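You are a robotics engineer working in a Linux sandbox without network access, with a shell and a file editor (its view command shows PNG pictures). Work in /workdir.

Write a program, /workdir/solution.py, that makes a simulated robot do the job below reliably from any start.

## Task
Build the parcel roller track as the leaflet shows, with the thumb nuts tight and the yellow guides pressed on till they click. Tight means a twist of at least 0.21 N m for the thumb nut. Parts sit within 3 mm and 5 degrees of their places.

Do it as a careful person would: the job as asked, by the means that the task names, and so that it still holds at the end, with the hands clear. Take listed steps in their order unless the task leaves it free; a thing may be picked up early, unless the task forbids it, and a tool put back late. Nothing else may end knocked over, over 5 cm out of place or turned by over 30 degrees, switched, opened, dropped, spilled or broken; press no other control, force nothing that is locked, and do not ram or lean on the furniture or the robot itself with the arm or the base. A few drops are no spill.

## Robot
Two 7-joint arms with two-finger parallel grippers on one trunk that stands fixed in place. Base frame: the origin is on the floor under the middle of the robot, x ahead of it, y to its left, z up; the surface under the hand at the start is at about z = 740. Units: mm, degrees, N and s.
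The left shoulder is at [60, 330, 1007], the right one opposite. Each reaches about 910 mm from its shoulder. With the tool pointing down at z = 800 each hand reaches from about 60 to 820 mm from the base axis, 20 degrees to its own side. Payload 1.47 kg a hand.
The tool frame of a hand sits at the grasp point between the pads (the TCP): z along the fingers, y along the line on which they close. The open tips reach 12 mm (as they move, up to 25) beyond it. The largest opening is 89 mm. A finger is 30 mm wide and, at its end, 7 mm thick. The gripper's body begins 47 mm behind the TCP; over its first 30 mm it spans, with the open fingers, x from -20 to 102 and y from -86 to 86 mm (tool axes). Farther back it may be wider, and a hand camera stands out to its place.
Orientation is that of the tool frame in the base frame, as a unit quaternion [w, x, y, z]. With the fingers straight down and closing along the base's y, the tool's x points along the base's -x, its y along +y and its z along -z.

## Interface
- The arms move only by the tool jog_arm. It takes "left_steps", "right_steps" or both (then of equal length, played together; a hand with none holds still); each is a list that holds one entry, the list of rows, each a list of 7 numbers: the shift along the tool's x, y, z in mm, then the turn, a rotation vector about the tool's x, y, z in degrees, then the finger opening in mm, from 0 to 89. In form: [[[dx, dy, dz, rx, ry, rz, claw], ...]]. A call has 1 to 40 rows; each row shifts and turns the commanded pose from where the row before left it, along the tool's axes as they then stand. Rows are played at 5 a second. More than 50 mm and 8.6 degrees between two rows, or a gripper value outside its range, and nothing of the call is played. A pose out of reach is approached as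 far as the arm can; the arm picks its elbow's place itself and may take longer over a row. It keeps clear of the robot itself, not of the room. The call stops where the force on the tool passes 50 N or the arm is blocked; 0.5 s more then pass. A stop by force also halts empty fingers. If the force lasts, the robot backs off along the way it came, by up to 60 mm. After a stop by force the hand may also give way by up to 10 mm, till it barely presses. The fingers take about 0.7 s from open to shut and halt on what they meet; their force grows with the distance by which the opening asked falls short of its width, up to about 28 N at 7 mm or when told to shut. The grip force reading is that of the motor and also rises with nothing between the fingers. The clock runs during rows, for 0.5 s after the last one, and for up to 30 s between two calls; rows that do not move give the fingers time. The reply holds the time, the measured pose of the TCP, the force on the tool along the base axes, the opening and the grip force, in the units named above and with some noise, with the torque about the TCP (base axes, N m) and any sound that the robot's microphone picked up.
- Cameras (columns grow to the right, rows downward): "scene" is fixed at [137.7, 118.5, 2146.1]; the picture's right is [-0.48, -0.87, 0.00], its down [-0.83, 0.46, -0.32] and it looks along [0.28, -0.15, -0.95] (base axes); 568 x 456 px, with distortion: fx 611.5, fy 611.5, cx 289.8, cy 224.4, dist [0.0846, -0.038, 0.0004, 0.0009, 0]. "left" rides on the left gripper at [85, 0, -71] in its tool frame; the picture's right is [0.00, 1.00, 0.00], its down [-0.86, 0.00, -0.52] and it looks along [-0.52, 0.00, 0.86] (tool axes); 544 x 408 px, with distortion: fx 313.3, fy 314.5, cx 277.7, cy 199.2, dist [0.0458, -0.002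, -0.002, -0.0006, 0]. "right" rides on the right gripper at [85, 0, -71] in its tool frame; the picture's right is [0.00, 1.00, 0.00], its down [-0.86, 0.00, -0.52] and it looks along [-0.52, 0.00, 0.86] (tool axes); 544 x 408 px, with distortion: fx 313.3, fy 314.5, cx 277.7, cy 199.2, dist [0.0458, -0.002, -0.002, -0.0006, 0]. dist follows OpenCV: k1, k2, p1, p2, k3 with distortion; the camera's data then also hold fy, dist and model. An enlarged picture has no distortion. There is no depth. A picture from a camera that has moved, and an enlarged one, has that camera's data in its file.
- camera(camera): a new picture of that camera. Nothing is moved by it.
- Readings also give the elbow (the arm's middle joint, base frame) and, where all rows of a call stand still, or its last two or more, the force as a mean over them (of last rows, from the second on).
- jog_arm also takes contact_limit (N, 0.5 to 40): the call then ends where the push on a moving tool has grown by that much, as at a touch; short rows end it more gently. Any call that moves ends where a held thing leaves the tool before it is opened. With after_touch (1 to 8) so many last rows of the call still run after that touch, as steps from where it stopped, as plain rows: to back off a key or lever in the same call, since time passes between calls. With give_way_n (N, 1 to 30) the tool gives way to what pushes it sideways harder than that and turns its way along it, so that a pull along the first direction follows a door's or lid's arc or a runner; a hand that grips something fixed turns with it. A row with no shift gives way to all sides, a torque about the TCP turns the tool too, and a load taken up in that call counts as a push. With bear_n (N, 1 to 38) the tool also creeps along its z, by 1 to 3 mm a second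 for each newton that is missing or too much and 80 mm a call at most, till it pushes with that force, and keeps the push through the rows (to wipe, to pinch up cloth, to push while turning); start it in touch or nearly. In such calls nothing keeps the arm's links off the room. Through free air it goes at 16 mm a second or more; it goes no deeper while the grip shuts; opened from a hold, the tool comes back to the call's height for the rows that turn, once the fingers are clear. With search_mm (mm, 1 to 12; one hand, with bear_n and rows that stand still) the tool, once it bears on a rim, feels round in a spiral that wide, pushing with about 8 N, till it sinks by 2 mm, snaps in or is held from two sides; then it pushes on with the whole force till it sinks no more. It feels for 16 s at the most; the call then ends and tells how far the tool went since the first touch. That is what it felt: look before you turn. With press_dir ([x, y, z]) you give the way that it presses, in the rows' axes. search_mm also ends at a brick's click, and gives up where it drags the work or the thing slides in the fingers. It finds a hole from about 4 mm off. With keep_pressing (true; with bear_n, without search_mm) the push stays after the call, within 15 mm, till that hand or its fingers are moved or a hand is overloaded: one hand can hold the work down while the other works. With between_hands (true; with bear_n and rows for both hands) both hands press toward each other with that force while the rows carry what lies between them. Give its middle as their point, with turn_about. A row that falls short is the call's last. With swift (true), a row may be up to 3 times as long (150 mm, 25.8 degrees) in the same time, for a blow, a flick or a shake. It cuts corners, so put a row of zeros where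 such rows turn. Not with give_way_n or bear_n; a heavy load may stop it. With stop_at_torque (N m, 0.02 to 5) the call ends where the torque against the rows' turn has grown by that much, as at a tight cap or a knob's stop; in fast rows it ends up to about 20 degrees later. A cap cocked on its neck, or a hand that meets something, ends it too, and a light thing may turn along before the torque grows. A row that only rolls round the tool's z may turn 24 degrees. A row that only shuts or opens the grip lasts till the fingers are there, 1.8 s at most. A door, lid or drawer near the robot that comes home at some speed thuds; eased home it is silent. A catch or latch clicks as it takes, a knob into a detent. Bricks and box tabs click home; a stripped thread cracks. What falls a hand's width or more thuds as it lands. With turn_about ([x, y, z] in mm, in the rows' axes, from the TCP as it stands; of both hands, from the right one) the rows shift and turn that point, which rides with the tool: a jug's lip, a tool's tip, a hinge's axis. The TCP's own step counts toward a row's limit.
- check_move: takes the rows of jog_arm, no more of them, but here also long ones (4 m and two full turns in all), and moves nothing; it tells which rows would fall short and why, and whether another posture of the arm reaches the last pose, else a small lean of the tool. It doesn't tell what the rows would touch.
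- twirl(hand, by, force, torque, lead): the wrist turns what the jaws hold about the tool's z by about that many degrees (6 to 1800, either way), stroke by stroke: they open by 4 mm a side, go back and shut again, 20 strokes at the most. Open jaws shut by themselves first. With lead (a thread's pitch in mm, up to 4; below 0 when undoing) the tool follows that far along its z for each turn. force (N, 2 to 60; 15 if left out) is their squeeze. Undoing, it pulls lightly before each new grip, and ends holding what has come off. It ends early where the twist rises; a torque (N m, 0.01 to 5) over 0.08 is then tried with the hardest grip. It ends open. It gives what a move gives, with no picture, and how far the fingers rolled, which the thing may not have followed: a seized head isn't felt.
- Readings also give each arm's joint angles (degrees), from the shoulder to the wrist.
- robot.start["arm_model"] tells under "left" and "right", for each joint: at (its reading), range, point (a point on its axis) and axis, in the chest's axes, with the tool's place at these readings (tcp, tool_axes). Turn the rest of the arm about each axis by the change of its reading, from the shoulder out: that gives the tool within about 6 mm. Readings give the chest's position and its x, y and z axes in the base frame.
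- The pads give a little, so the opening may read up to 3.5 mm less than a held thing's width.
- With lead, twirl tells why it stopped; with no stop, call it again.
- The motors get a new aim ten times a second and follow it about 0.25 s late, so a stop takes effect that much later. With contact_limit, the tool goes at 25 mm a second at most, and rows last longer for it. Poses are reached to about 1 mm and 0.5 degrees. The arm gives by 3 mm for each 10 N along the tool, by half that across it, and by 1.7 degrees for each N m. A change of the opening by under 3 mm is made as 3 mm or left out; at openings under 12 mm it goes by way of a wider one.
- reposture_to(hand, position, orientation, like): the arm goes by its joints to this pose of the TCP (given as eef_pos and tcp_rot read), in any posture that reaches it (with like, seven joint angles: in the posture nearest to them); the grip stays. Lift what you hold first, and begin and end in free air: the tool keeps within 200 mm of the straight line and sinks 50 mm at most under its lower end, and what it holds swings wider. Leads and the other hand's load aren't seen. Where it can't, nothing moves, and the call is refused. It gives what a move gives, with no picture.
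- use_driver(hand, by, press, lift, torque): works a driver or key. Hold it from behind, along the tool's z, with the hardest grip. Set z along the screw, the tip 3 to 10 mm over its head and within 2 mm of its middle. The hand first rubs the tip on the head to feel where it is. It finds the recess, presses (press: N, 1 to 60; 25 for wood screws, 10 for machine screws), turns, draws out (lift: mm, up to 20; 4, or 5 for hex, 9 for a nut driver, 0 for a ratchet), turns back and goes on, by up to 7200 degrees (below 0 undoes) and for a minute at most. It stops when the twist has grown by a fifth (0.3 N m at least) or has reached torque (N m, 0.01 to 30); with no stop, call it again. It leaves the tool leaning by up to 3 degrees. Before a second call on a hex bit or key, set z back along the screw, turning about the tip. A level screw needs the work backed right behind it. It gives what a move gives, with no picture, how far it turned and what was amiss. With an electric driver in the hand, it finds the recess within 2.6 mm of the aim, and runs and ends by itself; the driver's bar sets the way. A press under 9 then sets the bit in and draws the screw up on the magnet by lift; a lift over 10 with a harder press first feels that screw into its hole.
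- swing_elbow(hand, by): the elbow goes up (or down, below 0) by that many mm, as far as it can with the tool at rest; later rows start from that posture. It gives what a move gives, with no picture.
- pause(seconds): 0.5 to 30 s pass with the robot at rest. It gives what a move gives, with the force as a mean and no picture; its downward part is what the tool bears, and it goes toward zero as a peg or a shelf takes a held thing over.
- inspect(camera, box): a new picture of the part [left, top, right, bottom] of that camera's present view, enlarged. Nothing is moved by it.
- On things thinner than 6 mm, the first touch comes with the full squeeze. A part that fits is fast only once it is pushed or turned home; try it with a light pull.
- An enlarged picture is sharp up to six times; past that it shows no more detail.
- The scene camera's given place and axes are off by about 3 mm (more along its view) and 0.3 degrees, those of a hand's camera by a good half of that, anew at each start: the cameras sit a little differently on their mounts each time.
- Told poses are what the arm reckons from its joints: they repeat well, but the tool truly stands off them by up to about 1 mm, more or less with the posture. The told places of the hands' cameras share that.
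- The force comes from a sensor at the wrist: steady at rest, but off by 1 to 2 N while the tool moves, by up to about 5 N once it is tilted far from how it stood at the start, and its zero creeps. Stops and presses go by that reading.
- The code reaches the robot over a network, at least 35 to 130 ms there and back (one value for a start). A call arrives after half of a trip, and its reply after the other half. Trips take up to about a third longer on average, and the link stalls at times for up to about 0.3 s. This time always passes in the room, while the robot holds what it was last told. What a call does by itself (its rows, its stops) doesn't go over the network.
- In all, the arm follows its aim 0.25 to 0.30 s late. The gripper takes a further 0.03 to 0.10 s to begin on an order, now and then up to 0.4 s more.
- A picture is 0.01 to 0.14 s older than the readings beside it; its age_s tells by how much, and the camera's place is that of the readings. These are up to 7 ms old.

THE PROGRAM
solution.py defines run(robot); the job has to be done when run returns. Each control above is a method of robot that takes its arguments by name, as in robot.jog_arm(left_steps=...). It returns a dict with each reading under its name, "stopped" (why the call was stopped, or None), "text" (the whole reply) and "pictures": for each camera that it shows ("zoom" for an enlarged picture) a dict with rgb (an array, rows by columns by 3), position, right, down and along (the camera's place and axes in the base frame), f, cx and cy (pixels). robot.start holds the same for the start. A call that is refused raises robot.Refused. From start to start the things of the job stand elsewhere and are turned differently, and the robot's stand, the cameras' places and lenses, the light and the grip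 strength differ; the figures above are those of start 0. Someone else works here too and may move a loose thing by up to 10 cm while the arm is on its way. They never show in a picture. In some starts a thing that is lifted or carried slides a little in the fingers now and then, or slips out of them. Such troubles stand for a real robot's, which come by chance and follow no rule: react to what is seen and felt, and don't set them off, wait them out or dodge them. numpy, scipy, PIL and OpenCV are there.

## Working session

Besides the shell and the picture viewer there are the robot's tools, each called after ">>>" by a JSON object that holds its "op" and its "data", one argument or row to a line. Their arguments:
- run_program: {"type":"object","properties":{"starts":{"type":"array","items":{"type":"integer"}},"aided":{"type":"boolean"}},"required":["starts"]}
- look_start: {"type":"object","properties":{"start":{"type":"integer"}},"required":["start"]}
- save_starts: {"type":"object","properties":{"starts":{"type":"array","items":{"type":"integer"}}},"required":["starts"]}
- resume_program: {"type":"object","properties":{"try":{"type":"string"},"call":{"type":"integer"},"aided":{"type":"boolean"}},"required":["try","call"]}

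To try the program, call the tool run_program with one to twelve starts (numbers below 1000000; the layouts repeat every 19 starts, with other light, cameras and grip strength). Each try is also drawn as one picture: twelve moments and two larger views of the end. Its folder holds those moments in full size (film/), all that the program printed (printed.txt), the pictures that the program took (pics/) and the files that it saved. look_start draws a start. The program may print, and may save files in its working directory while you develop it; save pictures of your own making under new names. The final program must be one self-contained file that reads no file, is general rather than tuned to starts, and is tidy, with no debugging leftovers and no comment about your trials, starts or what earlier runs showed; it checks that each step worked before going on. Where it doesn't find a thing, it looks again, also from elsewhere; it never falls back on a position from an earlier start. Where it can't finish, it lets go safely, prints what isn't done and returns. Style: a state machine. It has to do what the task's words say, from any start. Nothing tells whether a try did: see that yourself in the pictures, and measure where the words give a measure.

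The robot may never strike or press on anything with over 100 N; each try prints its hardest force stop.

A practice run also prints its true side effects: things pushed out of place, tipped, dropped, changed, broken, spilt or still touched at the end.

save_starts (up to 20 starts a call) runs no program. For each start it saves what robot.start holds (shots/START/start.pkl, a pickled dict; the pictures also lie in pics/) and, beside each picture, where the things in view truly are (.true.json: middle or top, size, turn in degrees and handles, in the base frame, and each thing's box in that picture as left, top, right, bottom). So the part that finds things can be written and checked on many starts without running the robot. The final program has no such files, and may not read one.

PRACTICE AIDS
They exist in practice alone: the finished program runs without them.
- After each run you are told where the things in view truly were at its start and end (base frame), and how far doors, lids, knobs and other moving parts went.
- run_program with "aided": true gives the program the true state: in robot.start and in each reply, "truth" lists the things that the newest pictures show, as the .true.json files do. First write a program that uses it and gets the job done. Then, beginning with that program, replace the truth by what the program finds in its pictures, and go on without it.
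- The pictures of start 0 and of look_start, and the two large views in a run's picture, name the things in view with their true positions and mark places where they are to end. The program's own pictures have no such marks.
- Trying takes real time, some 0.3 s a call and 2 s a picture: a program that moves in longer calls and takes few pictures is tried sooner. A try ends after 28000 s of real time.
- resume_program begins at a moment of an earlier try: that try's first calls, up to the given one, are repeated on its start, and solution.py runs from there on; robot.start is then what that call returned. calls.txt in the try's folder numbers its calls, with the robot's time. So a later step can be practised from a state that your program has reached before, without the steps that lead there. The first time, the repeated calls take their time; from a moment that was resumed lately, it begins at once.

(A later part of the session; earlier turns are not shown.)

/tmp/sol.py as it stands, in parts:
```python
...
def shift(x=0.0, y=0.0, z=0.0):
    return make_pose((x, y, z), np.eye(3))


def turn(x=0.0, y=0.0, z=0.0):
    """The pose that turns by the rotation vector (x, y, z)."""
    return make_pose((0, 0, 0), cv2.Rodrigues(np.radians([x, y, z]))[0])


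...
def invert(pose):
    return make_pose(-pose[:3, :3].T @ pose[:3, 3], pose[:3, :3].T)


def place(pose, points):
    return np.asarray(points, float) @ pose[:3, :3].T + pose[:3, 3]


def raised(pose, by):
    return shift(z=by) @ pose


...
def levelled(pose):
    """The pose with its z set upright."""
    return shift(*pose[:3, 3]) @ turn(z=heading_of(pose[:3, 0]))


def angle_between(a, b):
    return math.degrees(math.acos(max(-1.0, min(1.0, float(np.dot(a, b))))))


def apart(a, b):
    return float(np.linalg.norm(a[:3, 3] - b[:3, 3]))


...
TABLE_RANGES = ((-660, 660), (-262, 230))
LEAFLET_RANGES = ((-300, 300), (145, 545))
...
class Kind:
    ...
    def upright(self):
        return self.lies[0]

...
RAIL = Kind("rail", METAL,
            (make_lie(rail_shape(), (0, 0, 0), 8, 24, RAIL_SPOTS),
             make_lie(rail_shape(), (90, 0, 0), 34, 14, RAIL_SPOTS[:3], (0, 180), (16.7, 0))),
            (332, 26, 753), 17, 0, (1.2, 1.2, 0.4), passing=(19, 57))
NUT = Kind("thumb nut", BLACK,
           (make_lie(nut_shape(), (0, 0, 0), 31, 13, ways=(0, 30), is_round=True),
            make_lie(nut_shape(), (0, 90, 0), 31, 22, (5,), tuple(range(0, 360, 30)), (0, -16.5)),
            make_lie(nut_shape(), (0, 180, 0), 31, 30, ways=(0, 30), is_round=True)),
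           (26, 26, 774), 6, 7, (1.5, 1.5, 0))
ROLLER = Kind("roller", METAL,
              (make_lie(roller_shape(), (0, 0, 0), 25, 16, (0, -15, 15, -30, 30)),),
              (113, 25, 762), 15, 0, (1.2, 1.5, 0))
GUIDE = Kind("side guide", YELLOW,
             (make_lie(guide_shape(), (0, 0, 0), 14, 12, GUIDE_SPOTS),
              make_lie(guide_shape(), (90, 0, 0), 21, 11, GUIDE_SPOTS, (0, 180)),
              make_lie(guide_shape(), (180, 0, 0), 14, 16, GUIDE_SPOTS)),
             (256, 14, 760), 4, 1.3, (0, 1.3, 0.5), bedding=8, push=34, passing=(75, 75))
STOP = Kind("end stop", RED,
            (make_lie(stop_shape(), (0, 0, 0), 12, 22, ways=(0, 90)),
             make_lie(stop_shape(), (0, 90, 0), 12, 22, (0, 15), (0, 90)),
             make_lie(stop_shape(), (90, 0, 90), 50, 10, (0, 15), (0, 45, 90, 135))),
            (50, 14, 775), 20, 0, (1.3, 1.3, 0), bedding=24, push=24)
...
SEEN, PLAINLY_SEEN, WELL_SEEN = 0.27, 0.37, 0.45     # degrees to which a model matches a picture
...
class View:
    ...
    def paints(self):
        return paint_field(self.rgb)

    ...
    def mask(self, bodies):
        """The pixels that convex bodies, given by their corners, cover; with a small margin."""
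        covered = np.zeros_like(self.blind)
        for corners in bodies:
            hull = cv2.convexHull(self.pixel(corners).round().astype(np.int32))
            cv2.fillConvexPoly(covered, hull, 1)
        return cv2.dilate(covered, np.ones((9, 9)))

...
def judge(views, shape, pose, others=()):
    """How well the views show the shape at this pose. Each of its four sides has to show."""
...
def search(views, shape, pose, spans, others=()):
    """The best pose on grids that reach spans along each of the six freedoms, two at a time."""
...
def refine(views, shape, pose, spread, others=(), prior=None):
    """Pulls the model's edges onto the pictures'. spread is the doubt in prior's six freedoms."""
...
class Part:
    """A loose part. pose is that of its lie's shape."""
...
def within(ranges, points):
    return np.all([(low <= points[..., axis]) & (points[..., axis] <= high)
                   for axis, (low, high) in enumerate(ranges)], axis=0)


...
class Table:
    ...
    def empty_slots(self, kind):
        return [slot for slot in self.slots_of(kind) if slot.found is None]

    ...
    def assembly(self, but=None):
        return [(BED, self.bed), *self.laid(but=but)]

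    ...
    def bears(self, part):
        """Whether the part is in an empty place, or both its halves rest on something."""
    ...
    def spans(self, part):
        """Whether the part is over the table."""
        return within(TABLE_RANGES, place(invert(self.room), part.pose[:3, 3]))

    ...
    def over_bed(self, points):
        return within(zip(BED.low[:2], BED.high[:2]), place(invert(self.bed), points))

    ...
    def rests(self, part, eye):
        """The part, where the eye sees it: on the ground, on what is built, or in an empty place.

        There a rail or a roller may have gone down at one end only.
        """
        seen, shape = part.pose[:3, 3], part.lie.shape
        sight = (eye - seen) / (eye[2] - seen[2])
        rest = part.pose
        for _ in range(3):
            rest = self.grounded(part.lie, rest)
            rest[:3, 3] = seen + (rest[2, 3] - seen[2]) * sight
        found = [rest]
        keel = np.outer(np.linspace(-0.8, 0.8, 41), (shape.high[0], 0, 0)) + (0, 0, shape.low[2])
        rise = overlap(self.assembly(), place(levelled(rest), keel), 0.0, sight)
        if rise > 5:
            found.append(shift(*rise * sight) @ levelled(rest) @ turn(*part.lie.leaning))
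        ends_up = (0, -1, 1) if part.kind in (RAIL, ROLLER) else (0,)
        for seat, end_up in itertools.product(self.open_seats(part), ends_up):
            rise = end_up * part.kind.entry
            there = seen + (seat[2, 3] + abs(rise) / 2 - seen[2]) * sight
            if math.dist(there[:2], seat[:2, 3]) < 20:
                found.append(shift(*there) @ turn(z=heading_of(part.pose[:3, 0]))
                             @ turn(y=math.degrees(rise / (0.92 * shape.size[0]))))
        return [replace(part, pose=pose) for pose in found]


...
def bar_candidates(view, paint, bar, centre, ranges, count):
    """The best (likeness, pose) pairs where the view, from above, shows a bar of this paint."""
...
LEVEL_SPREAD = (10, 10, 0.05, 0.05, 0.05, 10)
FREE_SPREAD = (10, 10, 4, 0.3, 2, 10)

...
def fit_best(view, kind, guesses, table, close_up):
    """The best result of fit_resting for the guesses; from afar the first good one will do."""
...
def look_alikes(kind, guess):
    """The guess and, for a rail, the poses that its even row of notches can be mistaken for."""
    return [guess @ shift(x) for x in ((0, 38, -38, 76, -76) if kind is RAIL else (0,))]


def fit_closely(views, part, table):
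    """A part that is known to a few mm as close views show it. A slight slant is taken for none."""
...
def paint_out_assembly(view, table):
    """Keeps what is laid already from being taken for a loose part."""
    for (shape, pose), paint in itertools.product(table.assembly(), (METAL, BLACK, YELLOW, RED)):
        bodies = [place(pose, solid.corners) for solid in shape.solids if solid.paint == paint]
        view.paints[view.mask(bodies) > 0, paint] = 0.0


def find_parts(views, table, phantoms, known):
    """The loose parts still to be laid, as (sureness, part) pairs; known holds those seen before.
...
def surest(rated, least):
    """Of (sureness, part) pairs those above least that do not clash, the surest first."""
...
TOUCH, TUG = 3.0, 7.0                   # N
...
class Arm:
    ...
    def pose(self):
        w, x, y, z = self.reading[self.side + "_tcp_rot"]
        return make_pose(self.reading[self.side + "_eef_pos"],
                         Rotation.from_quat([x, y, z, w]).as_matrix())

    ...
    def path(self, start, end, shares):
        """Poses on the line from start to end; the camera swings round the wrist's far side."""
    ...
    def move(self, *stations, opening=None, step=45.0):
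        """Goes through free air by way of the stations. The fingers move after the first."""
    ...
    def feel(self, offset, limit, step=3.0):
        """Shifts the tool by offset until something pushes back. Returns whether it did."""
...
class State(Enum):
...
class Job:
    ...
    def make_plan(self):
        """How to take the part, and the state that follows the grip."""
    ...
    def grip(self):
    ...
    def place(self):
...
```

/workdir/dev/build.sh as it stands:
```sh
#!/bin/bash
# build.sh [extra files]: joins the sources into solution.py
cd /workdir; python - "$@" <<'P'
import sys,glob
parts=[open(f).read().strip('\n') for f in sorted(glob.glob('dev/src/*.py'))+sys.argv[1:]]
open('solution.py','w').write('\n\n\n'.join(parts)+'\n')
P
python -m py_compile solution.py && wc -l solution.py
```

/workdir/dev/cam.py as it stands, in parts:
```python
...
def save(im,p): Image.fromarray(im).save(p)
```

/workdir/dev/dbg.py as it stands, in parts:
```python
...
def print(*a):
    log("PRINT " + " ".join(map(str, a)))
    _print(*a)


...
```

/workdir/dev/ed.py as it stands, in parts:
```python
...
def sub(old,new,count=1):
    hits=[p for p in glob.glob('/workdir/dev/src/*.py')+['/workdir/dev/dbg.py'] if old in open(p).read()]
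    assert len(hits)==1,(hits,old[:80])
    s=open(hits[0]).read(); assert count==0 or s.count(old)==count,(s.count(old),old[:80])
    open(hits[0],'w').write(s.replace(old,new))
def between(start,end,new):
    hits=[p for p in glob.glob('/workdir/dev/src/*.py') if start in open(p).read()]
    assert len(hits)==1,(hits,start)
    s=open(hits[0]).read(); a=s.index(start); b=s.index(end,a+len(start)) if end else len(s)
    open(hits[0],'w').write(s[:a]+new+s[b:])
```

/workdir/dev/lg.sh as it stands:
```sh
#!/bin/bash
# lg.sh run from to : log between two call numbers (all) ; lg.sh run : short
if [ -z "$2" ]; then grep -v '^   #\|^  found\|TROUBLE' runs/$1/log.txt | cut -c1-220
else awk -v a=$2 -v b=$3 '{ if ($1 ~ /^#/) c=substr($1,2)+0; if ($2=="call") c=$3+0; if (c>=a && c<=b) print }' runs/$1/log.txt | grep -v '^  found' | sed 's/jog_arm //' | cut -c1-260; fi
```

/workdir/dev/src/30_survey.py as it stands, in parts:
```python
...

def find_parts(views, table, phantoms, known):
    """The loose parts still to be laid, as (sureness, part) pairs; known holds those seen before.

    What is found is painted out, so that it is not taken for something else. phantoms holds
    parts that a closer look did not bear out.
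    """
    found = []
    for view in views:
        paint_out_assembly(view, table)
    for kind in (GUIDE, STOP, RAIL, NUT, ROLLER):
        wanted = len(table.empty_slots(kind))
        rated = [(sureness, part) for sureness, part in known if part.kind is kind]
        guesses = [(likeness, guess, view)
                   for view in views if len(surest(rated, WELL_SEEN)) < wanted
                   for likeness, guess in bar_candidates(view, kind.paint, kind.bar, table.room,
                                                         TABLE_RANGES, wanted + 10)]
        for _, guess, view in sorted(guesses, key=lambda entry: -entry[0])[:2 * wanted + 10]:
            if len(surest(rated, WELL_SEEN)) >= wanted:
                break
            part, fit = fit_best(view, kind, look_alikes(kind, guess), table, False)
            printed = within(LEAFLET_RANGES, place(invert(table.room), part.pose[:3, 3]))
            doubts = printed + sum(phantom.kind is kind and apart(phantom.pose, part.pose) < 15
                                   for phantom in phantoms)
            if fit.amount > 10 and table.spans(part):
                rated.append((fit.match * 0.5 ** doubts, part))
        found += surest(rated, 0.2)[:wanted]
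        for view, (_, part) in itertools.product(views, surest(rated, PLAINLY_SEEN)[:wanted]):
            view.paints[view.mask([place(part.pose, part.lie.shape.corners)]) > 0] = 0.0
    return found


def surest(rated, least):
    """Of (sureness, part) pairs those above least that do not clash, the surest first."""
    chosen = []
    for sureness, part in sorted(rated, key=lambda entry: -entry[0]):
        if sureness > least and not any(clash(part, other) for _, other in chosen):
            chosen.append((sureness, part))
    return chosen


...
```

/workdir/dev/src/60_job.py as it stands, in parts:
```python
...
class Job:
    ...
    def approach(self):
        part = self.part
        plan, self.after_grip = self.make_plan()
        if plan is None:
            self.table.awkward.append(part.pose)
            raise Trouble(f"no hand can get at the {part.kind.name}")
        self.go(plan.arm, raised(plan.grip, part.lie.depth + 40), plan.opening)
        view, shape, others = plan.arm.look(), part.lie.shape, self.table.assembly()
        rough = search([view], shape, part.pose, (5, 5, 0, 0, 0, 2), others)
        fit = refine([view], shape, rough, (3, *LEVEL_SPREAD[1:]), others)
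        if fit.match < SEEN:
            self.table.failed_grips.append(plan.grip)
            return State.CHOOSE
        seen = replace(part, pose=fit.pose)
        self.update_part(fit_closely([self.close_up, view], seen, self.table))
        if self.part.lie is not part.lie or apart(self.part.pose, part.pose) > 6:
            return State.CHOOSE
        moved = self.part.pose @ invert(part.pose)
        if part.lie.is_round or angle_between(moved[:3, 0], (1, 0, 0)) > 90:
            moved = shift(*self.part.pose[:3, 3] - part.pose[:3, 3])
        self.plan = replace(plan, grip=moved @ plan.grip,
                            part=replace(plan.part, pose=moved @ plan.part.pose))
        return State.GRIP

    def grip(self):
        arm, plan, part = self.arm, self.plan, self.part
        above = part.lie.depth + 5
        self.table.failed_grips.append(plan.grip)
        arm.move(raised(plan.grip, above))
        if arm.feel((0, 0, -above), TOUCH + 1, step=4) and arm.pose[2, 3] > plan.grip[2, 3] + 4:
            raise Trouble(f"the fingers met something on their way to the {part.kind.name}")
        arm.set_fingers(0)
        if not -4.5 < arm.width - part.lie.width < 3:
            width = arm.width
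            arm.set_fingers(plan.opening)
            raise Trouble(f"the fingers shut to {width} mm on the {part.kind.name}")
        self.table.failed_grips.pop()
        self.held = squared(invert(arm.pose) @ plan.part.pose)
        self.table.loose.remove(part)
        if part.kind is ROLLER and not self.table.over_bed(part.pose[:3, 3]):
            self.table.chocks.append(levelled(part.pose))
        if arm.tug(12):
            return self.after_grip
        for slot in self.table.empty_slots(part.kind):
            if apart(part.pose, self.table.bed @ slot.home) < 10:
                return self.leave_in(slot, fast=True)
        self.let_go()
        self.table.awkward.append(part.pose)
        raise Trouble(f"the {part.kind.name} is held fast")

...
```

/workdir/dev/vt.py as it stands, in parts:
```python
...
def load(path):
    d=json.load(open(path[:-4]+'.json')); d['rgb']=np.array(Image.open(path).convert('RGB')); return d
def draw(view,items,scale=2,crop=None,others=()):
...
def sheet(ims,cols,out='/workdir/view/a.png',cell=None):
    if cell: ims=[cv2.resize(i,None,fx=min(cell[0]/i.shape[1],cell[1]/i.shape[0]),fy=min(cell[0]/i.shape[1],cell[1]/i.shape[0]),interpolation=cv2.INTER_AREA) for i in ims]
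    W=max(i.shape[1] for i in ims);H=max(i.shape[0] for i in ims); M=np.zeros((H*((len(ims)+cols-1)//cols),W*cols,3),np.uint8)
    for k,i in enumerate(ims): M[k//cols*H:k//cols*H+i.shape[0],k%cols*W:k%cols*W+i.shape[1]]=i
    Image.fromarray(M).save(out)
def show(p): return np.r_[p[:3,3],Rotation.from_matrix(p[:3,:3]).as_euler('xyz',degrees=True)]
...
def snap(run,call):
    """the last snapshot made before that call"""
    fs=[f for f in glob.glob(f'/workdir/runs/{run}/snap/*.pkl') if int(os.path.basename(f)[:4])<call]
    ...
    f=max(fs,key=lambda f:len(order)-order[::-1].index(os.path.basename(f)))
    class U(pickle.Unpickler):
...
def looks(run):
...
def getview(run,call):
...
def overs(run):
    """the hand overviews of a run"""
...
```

```bash
cd /workdir; cp -r dev/src /tmp/src_041; cat dev/ed.py; cat > /tmp/a.py <<'E'
import sys,time; sys.path.insert(0,'/workdir/dev')
from vt import *
run='040_start210'
O=[v for v in overs(run) if 80<v.call<165]
job,state=snap(run,82); T=job.table; shape=RAIL.upright.shape; others=T.assembly()
g=shift(755.11,-58.44,773)@turn(z=-57.5)
res=[]
for roll in range(-70,71,10):
  for x in (0,38,-38):
    p=g@shift(x)@turn(x=roll)
    vs=O[:2]
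    r=search(vs,shape,p,(18,14,8,0,4,5),others); f=refine(vs,shape,r,(10,10,4,5,2,10),others)
    res.append((f.match,roll,x,show(f.pose),f.pose))
res.sort(key=lambda r:-r[0])
for r in res[:8]: print(round(r[0],2),*r[1:4])
P=res[0][4]; np.save('/tmp/P.npy',P)
print([round(judge([v],shape,P,others).match,2) for v in O])
print(T.bears(Part(RAIL,RAIL.upright,P)), place(P,shape.corners)[:,2].min())
E
python /tmp/a.py; grep -n -A3 '^LOOK call 257' runs/040_start210/log.txt | cut -c1-200
```

```text
import glob
def sub(old,new,count=1):
    hits=[p for p in glob.glob('/workdir/dev/src/*.py')+['/workdir/dev/dbg.py'] if old in open(p).read()]
    assert len(hits)==1,(hits,old[:80])
    s=open(hits[0]).read(); assert count==0 or s.count(old)==count,(s.count(old),old[:80])
    open(hits[0],'w').write(s.replace(old,new))
def between(start,end,new):
    hits=[p for p in glob.glob('/workdir/dev/src/*.py') if start in open(p).read()]
    assert len(hits)==1,(hits,start)
    s=open(hits[0]).read(); a=s.index(start); b=s.index(end,a+len(start)) if end else len(s)
    open(hits[0],'w').write(s[:a]+new+s[b:])
0.28 50 0 [744.76 -61.16 763.84  50.49   2.35 -57.  ]
0.24 60 0 [745.57 -58.25 758.98  52.13   1.52 -57.19]
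0.23 70 -38 [724.9  -30.19 773.13  64.59   2.97 -56.73]
0.23 50 -38 [724.37 -29.62 765.23  50.73   1.29 -57.33]
0.23 70 38 [766.1  -94.99 772.91  63.74   0.46 -57.63]
0.22 50 38 [765.21 -94.61 765.22  50.68   0.25 -57.73]
0.22 60 -38 [725.33 -27.78 761.35  52.22   1.41 -57.27]
0.21 70 0 [743.36 -63.61 765.    68.65   2.83 -56.68]
[0.49, 0.1, 0.1, 0.1, 0.14, 0.09]
False 736.1931350250034
296:LOOK call 257 t=387 cpu=325 slot 1 rail
297-  plan TURN_OVER right cost 2.2 open 54 tool-in-part [-19.0, -0.0, 23.2, 180.0, 0.0, 180.0] grip [728.7, -58.0, 788.5, 163.3, -0.1, 122.2] goal [600.0, 0.0, 950.0, -45.0, 0.0, 180.0] slack 61,125
298-   #258 t=439.6 reposture_to r n=0  p=[508.8, -161.3, 959.6] F=[-0.4, 0.3, -0.6] T=[-0.03, -0.06, -0.02] w=89.0  
299-   #259 t=442.6 jog_arm r n=8  p=[728.2, -77.0, 922.5] F=[-0.7, -0.1, -0.9] T=[0.04, -0.14, -0.02] w=89.0  
```

```bash
cd /workdir; cat > /tmp/a.py <<'E'
import sys,time; sys.path.insert(0,'/workdir/dev')
from vt import *
run='040_start210'
O=[v for v in overs(run) if 80<v.call<165]
job,state=snap(run,82); T=job.table; shape=RAIL.upright.shape; others=T.assembly()
res=[]
vs=O[:2]
for roll in (20,35,50):
 for z in (772,780,788):
  for pitch in (-5,-2,0):
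    p=shift(744.8,-61,z)@turn(z=-57)@turn(y=pitch)@turn(x=roll)
    r=search(vs,shape,p,(18,14,5,0,2,3),others); f=refine(vs,shape,r,(10,10,4,5,2,10),others); f=refine(vs,shape,f.pose,(10,10,4,5,2,10),others)
    res.append((f.match,roll,z,pitch,show(f.pose),f.pose))
res.sort(key=lambda r:-r[0])
for r in res[:8]: print(round(r[0],2),*r[1:5])
P=res[0][5]; np.save('/tmp/P.npy',P)
print([round(judge([v],shape,P,others).match,2) for v in O])
print(T.bears(Part(RAIL,RAIL.upright,P)), place(P,shape.corners)[:,2].min())
sheet([draw(v,[(shape,P)],scale=1.6,crop=30) for v in O[:2]+[getview(run,260)]],3,cell=(600,500))
E
python /tmp/a.py
```

```text
0.66 50 780 -5 [740.07 -66.64 780.9   49.74  -0.08 -57.91]
0.66 50 788 -2 [740.07 -66.62 780.93  49.77  -0.08 -57.9 ]
0.66 50 788 -5 [740.07 -66.62 780.93  49.75  -0.08 -57.9 ]
0.66 50 780 0 [740.06 -66.63 780.92  49.73  -0.08 -57.9 ]
0.66 50 788 0 [740.07 -66.62 780.93  49.75  -0.08 -57.9 ]
0.66 50 780 -2 [740.06 -66.63 780.92  49.74  -0.08 -57.9 ]
0.66 35 788 0 [739.78 -66.99 780.13  46.45  -0.14 -57.94]
0.66 35 788 -2 [739.79 -66.98 780.14  46.52  -0.14 -57.95]
[0.64, 0.7, 0.26, 0.12, 0.45, 0.7]
True 759.7497144528323
```

View /workdir/view/a.png

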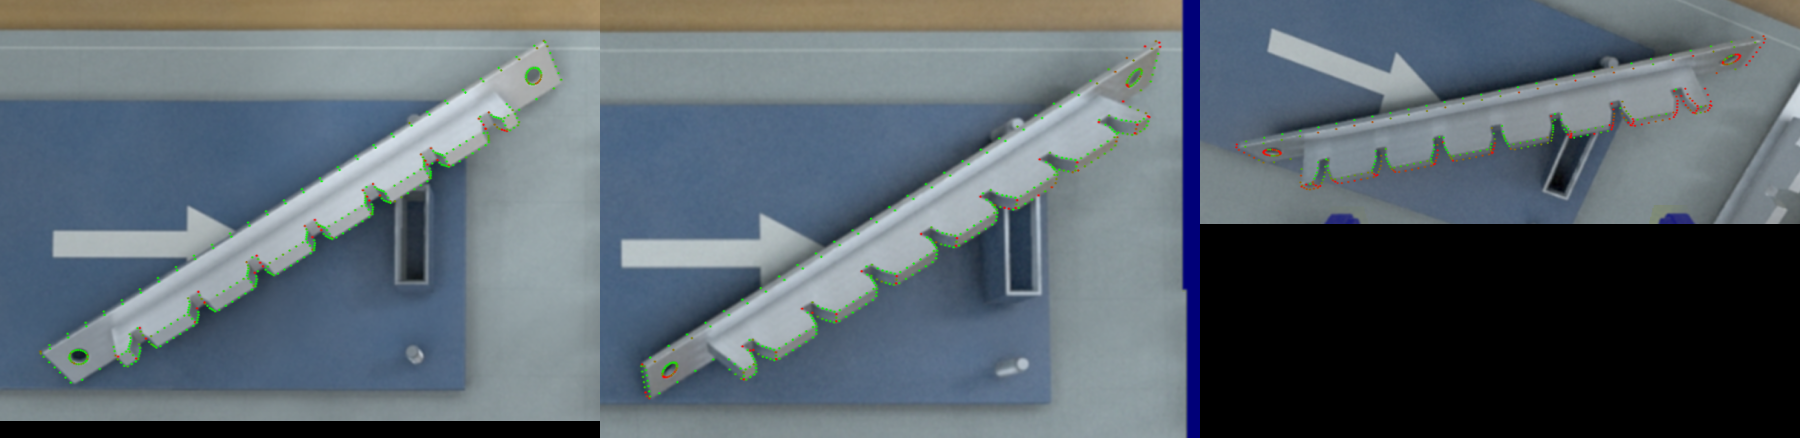

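```bash
cd /workdir; cat > /tmp/e.py <<'E'
import sys; sys.path.insert(0,'/workdir/dev')
from ed import *
sub('''        """The part, where the eye sees it: on the ground, on what is built, or in an empty place.

        There a rail or a roller may have gone down at one end only.
''','''        """The part, where the eye sees it: on the ground, on what is built, or in an empty place.

        There a rail or a roller may have gone down at one end only, and a rail that has tipped
        over on the bed may lean on a stud or on the socket.
''')
sub('''        ends_up = (0, -1, 1) if part.kind in (RAIL, ROLLER) else (0,)
''','''        if part.lie is RAIL.lies[1] and self.over_bed(seen):
            found.append(shift(*8 * sight) @ rest @ turn(x=-50))
        ends_up = (0, -1, 1) if part.kind in (RAIL, ROLLER) else (0,)
''')
sub('FREE_SPREAD = (10, 10, 4, 0.3, 2, 10)','FREE_SPREAD = (10, 10, 4, 4, 2, 10)')
E
python /tmp/e.py; cat > /tmp/a.py <<'E'
import sys,time; sys.path.insert(0,'/workdir/dev')
from vt import *
run='040_start210'
job,state=snap(run,260); T=job.table; v=getview(run,260); print(state,show(job.part.pose))
P=np.load('/tmp/P.npy'); print('want',show(P),show(P@turn(x=-90)))
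for r in T.rests(Part(RAIL,RAIL.lies[1],levelled(P)),v.pose[:3,3]): print('rest',show(r.pose))
t=time.time(); p,f=fit_best(v,RAIL,look_alikes(RAIL,job.part.pose),T,True); print(RAIL.lies.index(p.lie),round(f.match,2),show(p.pose),time.time()-t)
q=fit_closely([v],p,T); print(show(q.pose), judge([v],q.lie.shape,q.pose,T.assembly()).match)
job.part=q; T.loose=[x for x in T.loose if apart(x.pose,q.pose)>60]+[q]
plan,after=job.make_plan(); print(after,plan and (plan.arm.side,plan.cost,plan.opening,show(plan.grip),show(invert(plan.held))))
for lo,hi in ((80,165),(173,258)):
    O=[v for v in overs(run) if lo<v.call<hi]; job,_=snap(run,lo+2); found=[]
    for k in range(0,6,2):
        t=time.time(); found=find_parts(O[k:k+2],job.table,[],found)
        print(k,round(time.time()-t),[(round(s,2),RAIL.lies.index(p.lie),show(p.pose).round(0).tolist()) for s,p in found if p.kind is RAIL])
E
python /tmp/a.py
```

```text
State.LOOK [744.49 -70.46 766.17  16.7    0.1  -57.84]
want [740.07 -66.64 780.9   49.74  -0.08 -57.91] [740.07 -66.64 780.9  -40.26  -0.08 -57.91]
rest [736.75 -67.6  764.72  16.7    0.   -57.91]
rest [738.39 -67.13 772.72 -33.3    0.   -57.91]
1 0.68 [739.84 -65.89 777.91 -38.71  -0.09 -58.  ] 12.897123575210571
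[739.77 -65.91 777.88 -39.25  -0.17 -57.98] 0.6815803890392282
State.SET_DOWN ('left', np.float64(15.150843505033636), 54, array([736.58, -29.38, 798.18, 130.76, -33.34, -25.6 ]), array([-32.6 ,  -0.  ,  26.34, 180.  , -45.  ,   0.  ]))
0 51 [(np.float64(0.64), 0, [686.0, -265.0, 766.0, -0.0, -0.0, -0.0]), (np.float64(0.2), 1, [720.0, 457.0, 760.0, 17.0, -0.0, 0.0])]
2 50 [(np.float64(0.64), 0, [686.0, -265.0, 766.0, -0.0, -0.0, -0.0]), (np.float64(0.2), 1, [720.0, 457.0, 760.0, 17.0, -0.0, 0.0])]
4 51 [(np.float64(0.73), 0, [685.0, -265.0, 766.0, 0.0, 0.0, -0.0]), (np.float64(0.2), 1, [720.0, 457.0, 760.0, 17.0, -0.0, 0.0])]
0 53 [(np.float64(0.63), 0, [687.0, -265.0, 766.0, -0.0, -0.0, -0.0]), (np.float64(0.2), 1, [720.0, 457.0, 760.0, 17.0, -0.0, -0.0])]
2 48 [(np.float64(0.63), 0, [687.0, -265.0, 766.0, -0.0, -0.0, -0.0]), (np.float64(0.2), 1, [720.0, 457.0, 760.0, 17.0, -0.0, -0.0])]
4 51 [(np.float64(0.71), 0, [685.0, -265.0, 766.0, 0.0, -0.0, -0.0]), (np.float64(0.36), 1, [743.0, -69.0, 770.0, -33.0, -0.0, -58.0])]
```

```bash
cd /workdir; cat > /tmp/e.py <<'E'
import sys; sys.path.insert(0,'/workdir/dev')
from ed import *
between('def find_parts(','def surest(','''def find_parts(views, table, phantoms, known):
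    """The loose parts still to be laid, as (sureness, part) pairs; known holds those seen before.

    What is found is painted out, so that it is not taken for something else; rails are sought
    again once the rollers are. phantoms holds parts that a closer look did not bear out.
    """
    for view in views:
        paint_out_assembly(view, table)
    for kind in (GUIDE, STOP, RAIL, NUT, ROLLER, RAIL):
        wanted = len(table.empty_slots(kind))
        rated = [(sureness, part) for sureness, part in known if part.kind is kind]
        guesses = [(likeness, guess, view)
                   for view in views if len(surest(rated, WELL_SEEN)) < wanted
                   for likeness, guess in bar_candidates(view, kind.paint, kind.bar, table.room,
                                                         TABLE_RANGES, wanted + 10)]
        for _, guess, view in sorted(guesses, key=lambda entry: -entry[0])[:2 * wanted + 10]:
            if len(surest(rated, WELL_SEEN)) >= wanted:
                break
            part, fit = fit_best(view, kind, look_alikes(kind, guess), table, False)
            printed = within(LEAFLET_RANGES, place(invert(table.room), part.pose[:3, 3]))
            doubts = printed + sum(phantom.kind is kind and apart(phantom.pose, part.pose) < 15
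                                   for phantom in phantoms)
            if fit.amount > 10 and table.spans(part):
                rated.append((fit.match * 0.5 ** doubts, part))
        known = [entry for entry in known if entry[1].kind is not kind]
        known += surest(rated, 0.2)[:wanted]
        for view, (_, part) in itertools.product(views, surest(rated, PLAINLY_SEEN)[:wanted]):
            view.paints[view.mask([place(part.pose, part.lie.shape.corners)]) > 0] = 0.0
    return known


''')
sub('''        if fit.match < SEEN:
            self.table.failed_grips.append(plan.grip)''','''        if fit.match < (PLAINLY_SEEN if part.kind is RAIL else SEEN):   # its notches look alike
            self.table.failed_grips.append(plan.grip)''')
sub('''        above = part.lie.depth + 5
        self.table.failed_grips.append(plan.grip)
        arm.move(raised(plan.grip, above))
        if arm.feel((0, 0, -above), TOUCH + 1, step=4) and arm.pose[2, 3] > plan.grip[2, 3] + 4:
''','''        above = (part.lie.depth + 5) * part.pose[:3, 2]
        self.table.failed_grips.append(plan.grip)
        arm.move(shift(*above) @ plan.grip)
        if arm.feel(-above, TOUCH + 1, step=4) and arm.pose[2, 3] > plan.grip[2, 3] + 4:
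''')
E
python /tmp/e.py; python /tmp/a.py
```

```text
State.LOOK [744.49 -70.46 766.17  16.7    0.1  -57.84]
want [740.07 -66.64 780.9   49.74  -0.08 -57.91] [740.07 -66.64 780.9  -40.26  -0.08 -57.91]
rest [736.75 -67.6  764.72  16.7    0.   -57.91]
rest [738.39 -67.13 772.72 -33.3    0.   -57.91]
1 0.68 [739.84 -65.89 777.91 -38.71  -0.09 -58.  ] 15.09520173072815
[739.77 -65.91 777.88 -39.25  -0.17 -57.98] 0.6815803890392282
State.SET_DOWN ('left', np.float64(15.150843505033636), 54, array([736.58, -29.38, 798.18, 130.76, -33.34, -25.6 ]), array([-32.6 ,  -0.  ,  26.34, 180.  , -45.  ,   0.  ]))
0 71 [(np.float64(0.64), 0, [686.0, -265.0, 766.0, -0.0, -0.0, -0.0]), (np.float64(0.5), 1, [743.0, -65.0, 776.0, -33.0, -0.0, -58.0])]
2 2 [(np.float64(0.64), 0, [686.0, -265.0, 766.0, -0.0, -0.0, -0.0]), (np.float64(0.5), 1, [743.0, -65.0, 776.0, -33.0, -0.0, -58.0])]
4 0 [(np.float64(0.64), 0, [686.0, -265.0, 766.0, -0.0, -0.0, -0.0]), (np.float64(0.5), 1, [743.0, -65.0, 776.0, -33.0, -0.0, -58.0])]
0 65 [(np.float64(0.63), 0, [687.0, -265.0, 766.0, -0.0, -0.0, -0.0]), (np.float64(0.5), 1, [744.0, -64.0, 776.0, -33.0, -0.0, -58.0])]
2 3 [(np.float64(0.63), 0, [687.0, -265.0, 766.0, -0.0, -0.0, -0.0]), (np.float64(0.5), 1, [744.0, -64.0, 776.0, -33.0, -0.0, -58.0])]
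4 0 [(np.float64(0.63), 0, [687.0, -265.0, 766.0, -0.0, -0.0, -0.0]), (np.float64(0.5), 1, [744.0, -64.0, 776.0, -33.0, -0.0, -58.0])]
```

```bash
cd /workdir; ls runs/040_start210/snap | sed -n 8,14p; echo '{"troubles":7,"clock":1200,"until":1,"resume":"/workdir/runs/040_start210/snap/0077_CHECK_BED.pkl"}' > dev/conf.json; dev/build.sh dev/dbg.py
```

```text
0066_GRIP.pkl
0070_PLACE.pkl
0072_SET_DOWN.pkl
0074_RECOVER.pkl
0077_CHECK_BED.pkl
0080_SURVEY.pkl
0164_CHOOSE.pkl
2316 solution.py
```

>>> {"op": "resume_program", "data": {
  "try": "runs/040_start210",
  "call": 77
}}

```text
start 210: the program ran to its end; ended at 267 s after 63 calls; force stops 0; side effects: none; picture: runs/042_start210/film.png
truly, at the start (base frame, mm): notched rail middle [685.0, -205.0, 766.0], turned 0.0 degrees; notched rail middle [685.0, -265.0, 766.0], turned 0.0 degrees; steel roller middle [773.0, 270.0, 761.0], turned -90.0 degrees; steel roller middle [597.0, 270.0, 761.0], turned -90.0 degrees; steel roller middle [773.0, 328.0, 761.0], turned -90.0 degrees; steel roller middle [597.0, 328.0, 761.0], turned -90.0 degrees; steel roller middle [773.0, 386.0, 761.0], turned -90.0 degrees; steel roller middle [597.0, 386.0, 761.0], turned -90.0 degrees; steel roller middle [773.0, 444.0, 761.0], turned -90.0 degrees; end stop middle [570.0, -110.0, 780.0], turned -90.0 degrees; side guide middle [685.0, -325.0, 759.0], turned 0.0 degrees; side guide middle [782.0, -353.0, 759.0], turned 180.0 degrees; thumb nut middle [586.0, 34.0, 767.0], turned 4.0 degrees; thumb nut middle [496.0, -87.0, 758.0], turned -170.0 degrees; thumb nut middle [528.0, 48.0, 767.0], turned 173.0 degrees; thumb nut middle [510.0, -17.0, 767.0], turned -161.0 degrees
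truly, at the end (base frame, mm): notched rail middle [645.0, -202.0, 758.0], turned 0.0 degrees; notched rail middle [800.0, 30.0, 773.0], turned 90.0 degrees; steel roller middle [773.0, 270.0, 761.0], turned -90.0 degrees; steel roller middle [597.0, 270.0, 761.0], turned -90.0 degrees; steel roller middle [773.0, 328.0, 761.0], turned -90.0 degrees; steel roller middle [597.0, 328.0, 761.0], turned -90.0 degrees; steel roller middle [773.0, 386.0, 761.0], turned -90.0 degrees; steel roller middle [597.0, 386.0, 761.0], turned -90.0 degrees; steel roller middle [773.0, 444.0, 761.0], turned -90.0 degrees; end stop middle [570.0, -110.0, 780.0], turned -90.0 degrees; side guide middle [685.0, -325.0, 759.0], turned 0.0 degrees; side guide middle [782.0, -353.0, 759.0], turned 180.0 degrees; thumb nut middle [586.0, 34.0, 767.0], turned 4.0 degrees; thumb nut middle [496.0, -87.0, 758.0], turned -170.0 degrees; thumb nut middle [528.0, 48.0, 767.0], turned 173.0 degrees; thumb nut middle [510.0, -17.0, 767.0], turned -161.0 degrees
t=267 calls=140 pics=68 cpu=96 troubles=2 done=x............... []
```

```bash
cd /workdir; dev/lg.sh 042_start210 100 127 | sed 's/stopped in row.*//; s/{.contact_limit.: //' | cut -c1-220 | head -70
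```

```text
   #106 t=139.6 reposture_to l n=0  p=[261.3, 519.8, 1000.1] F=[0.2, 0.1, 0.0] T=[-0.01, 0.03, -0.01] w=89.0  
CHOOSE call 106 t=140 cpu=66 slot 1 rail
LOOK call 106 t=140 cpu=66 slot 1 rail
  plan SET_DOWN left cost 14.5 open 54 tool-in-part [-32.6, 0.0, 26.2, 180.0, -45.0, 0.0] grip [738.2, -28.7, 797.2, 136.9, -36.5, -29.1] goal [644.9, -200.3, 762.0, 0.0, 0.0, -0.1] slack 24,54
   #107 t=172.3 reposture_to l n=0  p=[461.9, 68.8, 960.3] F=[0.2, 0.1, 0.2] T=[-0.02, 0.01, -0.01] w=89.0  
   #108 t=175.8 l n=10  p=[688.2, -80.2, 922.4] F=[-0.2, -0.3, 0.1] T=[0.04, -0.03, 0.0] w=89.0  
   #109 camera left
  closely rail lie 1 match 0.67/286 [739.4, -67.0, 778.1, -40.1, -0.3, -57.9] from [739.4, -67.0, 778.2, -39.6, -0.3, -57.9]
APPROACH call 109 t=176 cpu=81 slot 1 rail
  plan SET_DOWN left cost 14.8 open 54 tool-in-part [-32.6, 0.0, 26.5, 180.0, -45.0, 0.0] grip [736.5, -30.2, 798.2, 129.8, -33.0, -25.0] goal [644.9, -200.3, 762.0, 0.0, 0.0, -0.1] slack 14,54
   #110 t=194.5 l n=14  p=[736.8, -30.2, 852.3] F=[0.3, 0.2, 1.5] T=[0.16, 0.03, -0.05] w=53.8  
   #111 camera left
  closely rail lie 1 match 0.57/448 [741.1, -68.4, 773.2, -33.3, -0.2, -58.1] from [740.2, -66.2, 777.2, -40.1, -0.3, -57.8]
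GRIP call 111 t=194 cpu=84 slot 1 rail
   #112 t=196.7 l n=4  p=[745.0, -26.8, 811.1] F=[0.3, 0.2, 1.5] T=[0.17, 0.05, -0.05] w=53.8  
   #113 t=198.3 l n=5 4.0} p=[736.9, -32.3, 795.9] F=[-0.2, 0.7, 3.6] T=[0.19, 0.02, -0.03] w=53.8  
   #114 t=200.5 l n=2  p=[736.5, -33.4, 795.1] F=[-0.6, 0.0, 1.4] T=[0.14, 0.03, -0.14] w=33.9  
   #115 t=202.7 l n=4 np.float64(8.4)} p=[735.8, -32.8, 806.5] F=[0.3, 0.2, -1.0] T=[0.22, 0.08, -0.07] w=33.9  
SET_DOWN call 115 t=203 cpu=84 slot 1 rail
   #116 t=204.1 l n=4 7.0} p=[736.2, -32.9, 818.6] F=[0.3, 0.1, -1.0] T=[0.22, 0.07, -0.06] w=33.9  
   #117 t=211.7 l n=24  p=[612.6, -199.5, 813.3] F=[0.0, 0.1, -1.5] T=[-0.02, 0.16, -0.02] w=33.9  
   #118 camera left
  held [0.18, 0.62] change [-1.6, -1.0, 0.1, 0.0, 4.8, -0.2] pose [643.2, -200.5, 787.0, 0.1, 4.6, -0.2]
   #119 t=213.1 l n=3  p=[612.3, -199.0, 793.4] F=[-0.3, 0.3, -1.5] T=[-0.03, 0.14, -0.05] w=33.9  
   #120 t=214.9 l n=10 3.0} p=[612.4, -199.0, 785.6] F=[-0.4, 0.2, -0.8] T=[0.0, 0.02, -0.02] w=33.9 
   #121 t=216.1 l n=2  p=[612.5, -199.0, 785.7] F=[0.0, 0.2, 0.8] T=[0.0, 0.09, -0.04] w=39.7  
   #122 t=217.5 l n=4  p=[611.9, -198.7, 830.5] F=[-0.1, 0.1, 0.8] T=[0.01, 0.08, -0.03] w=39.7  
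CHOOSE call 122 t=218 cpu=86 slot 1 rail
LOOK call 122 t=218 cpu=86 slot 1 rail
  plan PLACE right cost 21.5 open 28 tool-in-part [-104.6, 0.0, 18.3, 180.0, -30.0, 0.0] grip [581.8, -264.4, 784.3, 180.0, -30.0, -0.1] goal [798.4, 29.3, 773.2, -12.0, 0.0, 90.0] slack 299,10
   #123 t=221.6 l n=16  p=[406.8, -1.6, 960.1] F=[0.0, -0.1, 0.0] T=[0.01, -0.01, -0.01] w=89.0  
   #124 t=224.1 reposture_to l n=0  p=[259.3, 520.2, 999.7] F=[0.2, -0.2, 0.4] T=[0.05, 0.03, 0.0] w=89.0  
   #125 t=226.5 reposture_to r n=0  p=[535.5, -268.4, 960.5] F=[0.0, 0.0, -0.3] T=[0.0, 0.0, -0.01] w=89.0  
   #126 t=231.2 r n=16  p=[686.3, -247.3, 922.1] F=[0.0, -0.3, -0.4] T=[0.04, 0.0, -0.01] w=89.0  
   #127 camera right
  closely rail lie 0 match 0.62/250 [685.1, -265.7, 766.0, 0.0, -0.0, -0.1] from [685.1, -265.7, 766.0, 0.0, -0.0, -0.1]
APPROACH call 127 t=231 cpu=94 slot 1 rail
  plan PLACE right cost 21.0 open 28 tool-in-part [-104.6, -0.0, 18.3, 180.0, -30.0, 0.0] grip [580.5, -265.5, 784.3, -180.0, -30.0, -0.1] goal [798.4, 29.3, 773.2, -12.0, 0.0, 90.0] slack 301,10
```

View /workdir/runs/042_start210/film.png

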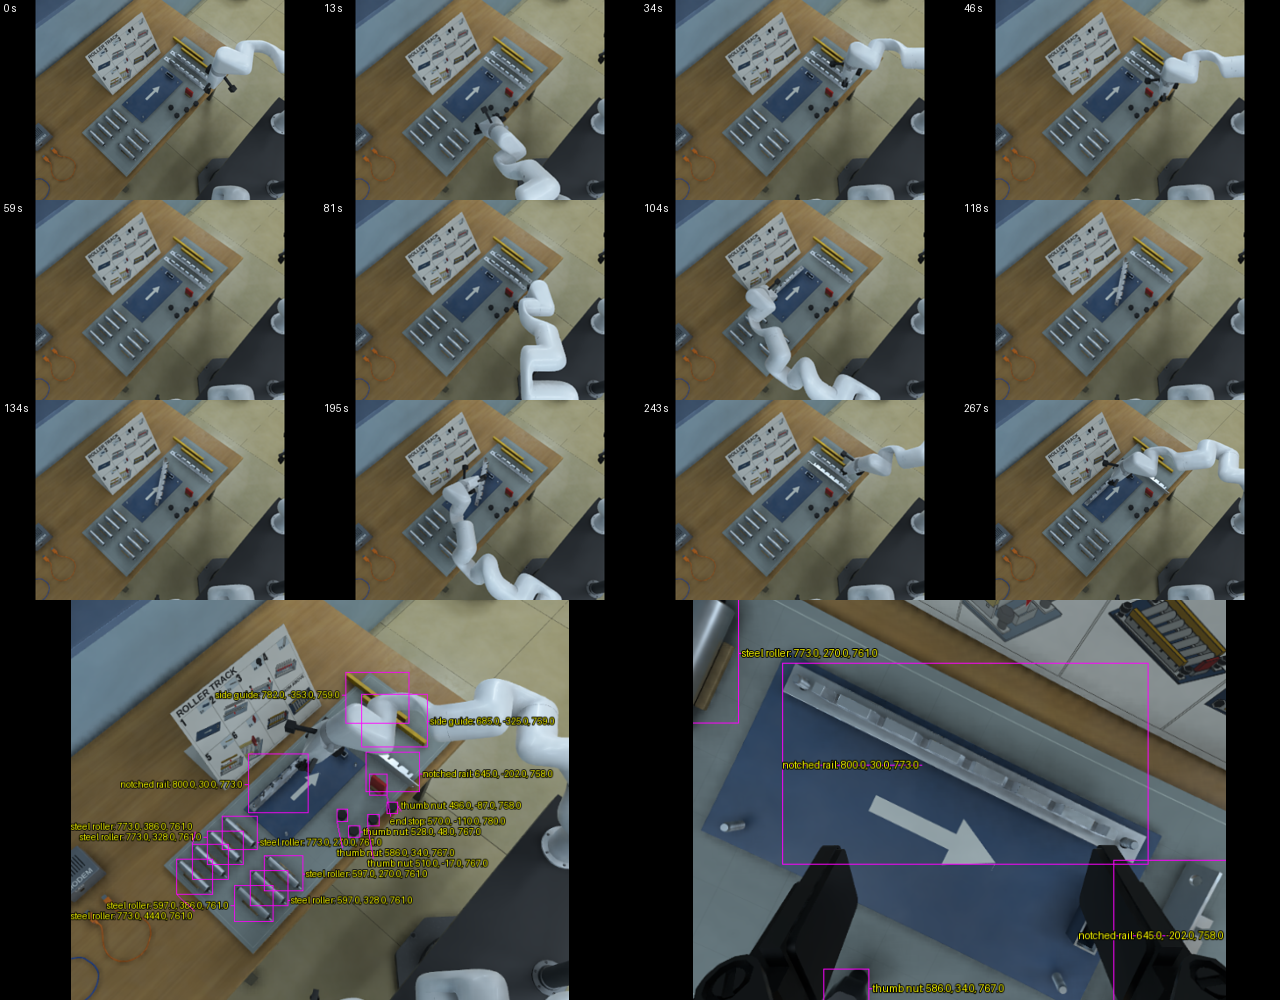

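```bash
cd /workdir; cat > /tmp/b.py <<'E'
import sys,collections; sys.path.insert(0,'/workdir/dev')
from vt import *
n=0
for run in sys.argv[1:]:
  L=looks(run)
  for c in L:
    job,state=snap(run,c)
    if state is not State.LOOK: continue
    after,st=snap(run,c+1)
    if st is not State.APPROACH: continue
    v=getview(run,c); T=job.table; k=job.part.kind
    p,f=fit_best(v,k,look_alikes(k,job.part.pose),T,True)
    if f.match<PLAINLY_SEEN: continue
    q=fit_closely([v],p,T); n+=1
    d=apart(q.pose,after.part.pose); a=angle_between(q.pose[:3,2],after.part.pose[:3,2])
    if q.lie is not after.part.lie or d>0.8 or a>1: print(run,c,k.name,k.lies.index(q.lie),k.lies.index(after.part.lie),round(f.match,2),show(q.pose),show(after.part.pose),flush=True)
print(n,'looks')
E
(timeout 560 python /tmp/b.py $(ls runs | grep '^040_start21[1-6]') & timeout 560 python /tmp/b.py $(ls runs | grep '^040_start2\(1[7-9]\|2\)') 037_start54; wait)
```

```text
040_start220 627 side guide 2 2 0.63 [618.37 -67.75 796.43  -6.84  -2.48 -89.27] [618.91 -72.29 797.56  -0.     0.   -89.58]
040_start220 631 side guide 2 2 0.64 [619.06 -72.12 797.56  -0.     0.   -89.6 ] [618.76 -70.59 796.15  -0.01  -0.75 -89.41]
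040_start214 685 side guide 2 0 0.79 [ 622.9  -479.52  757.46    0.01    3.14  -14.6 ] [ 622.75 -480.23  757.49    0.02    3.14  -14.36]
100 looks
107 looks
```

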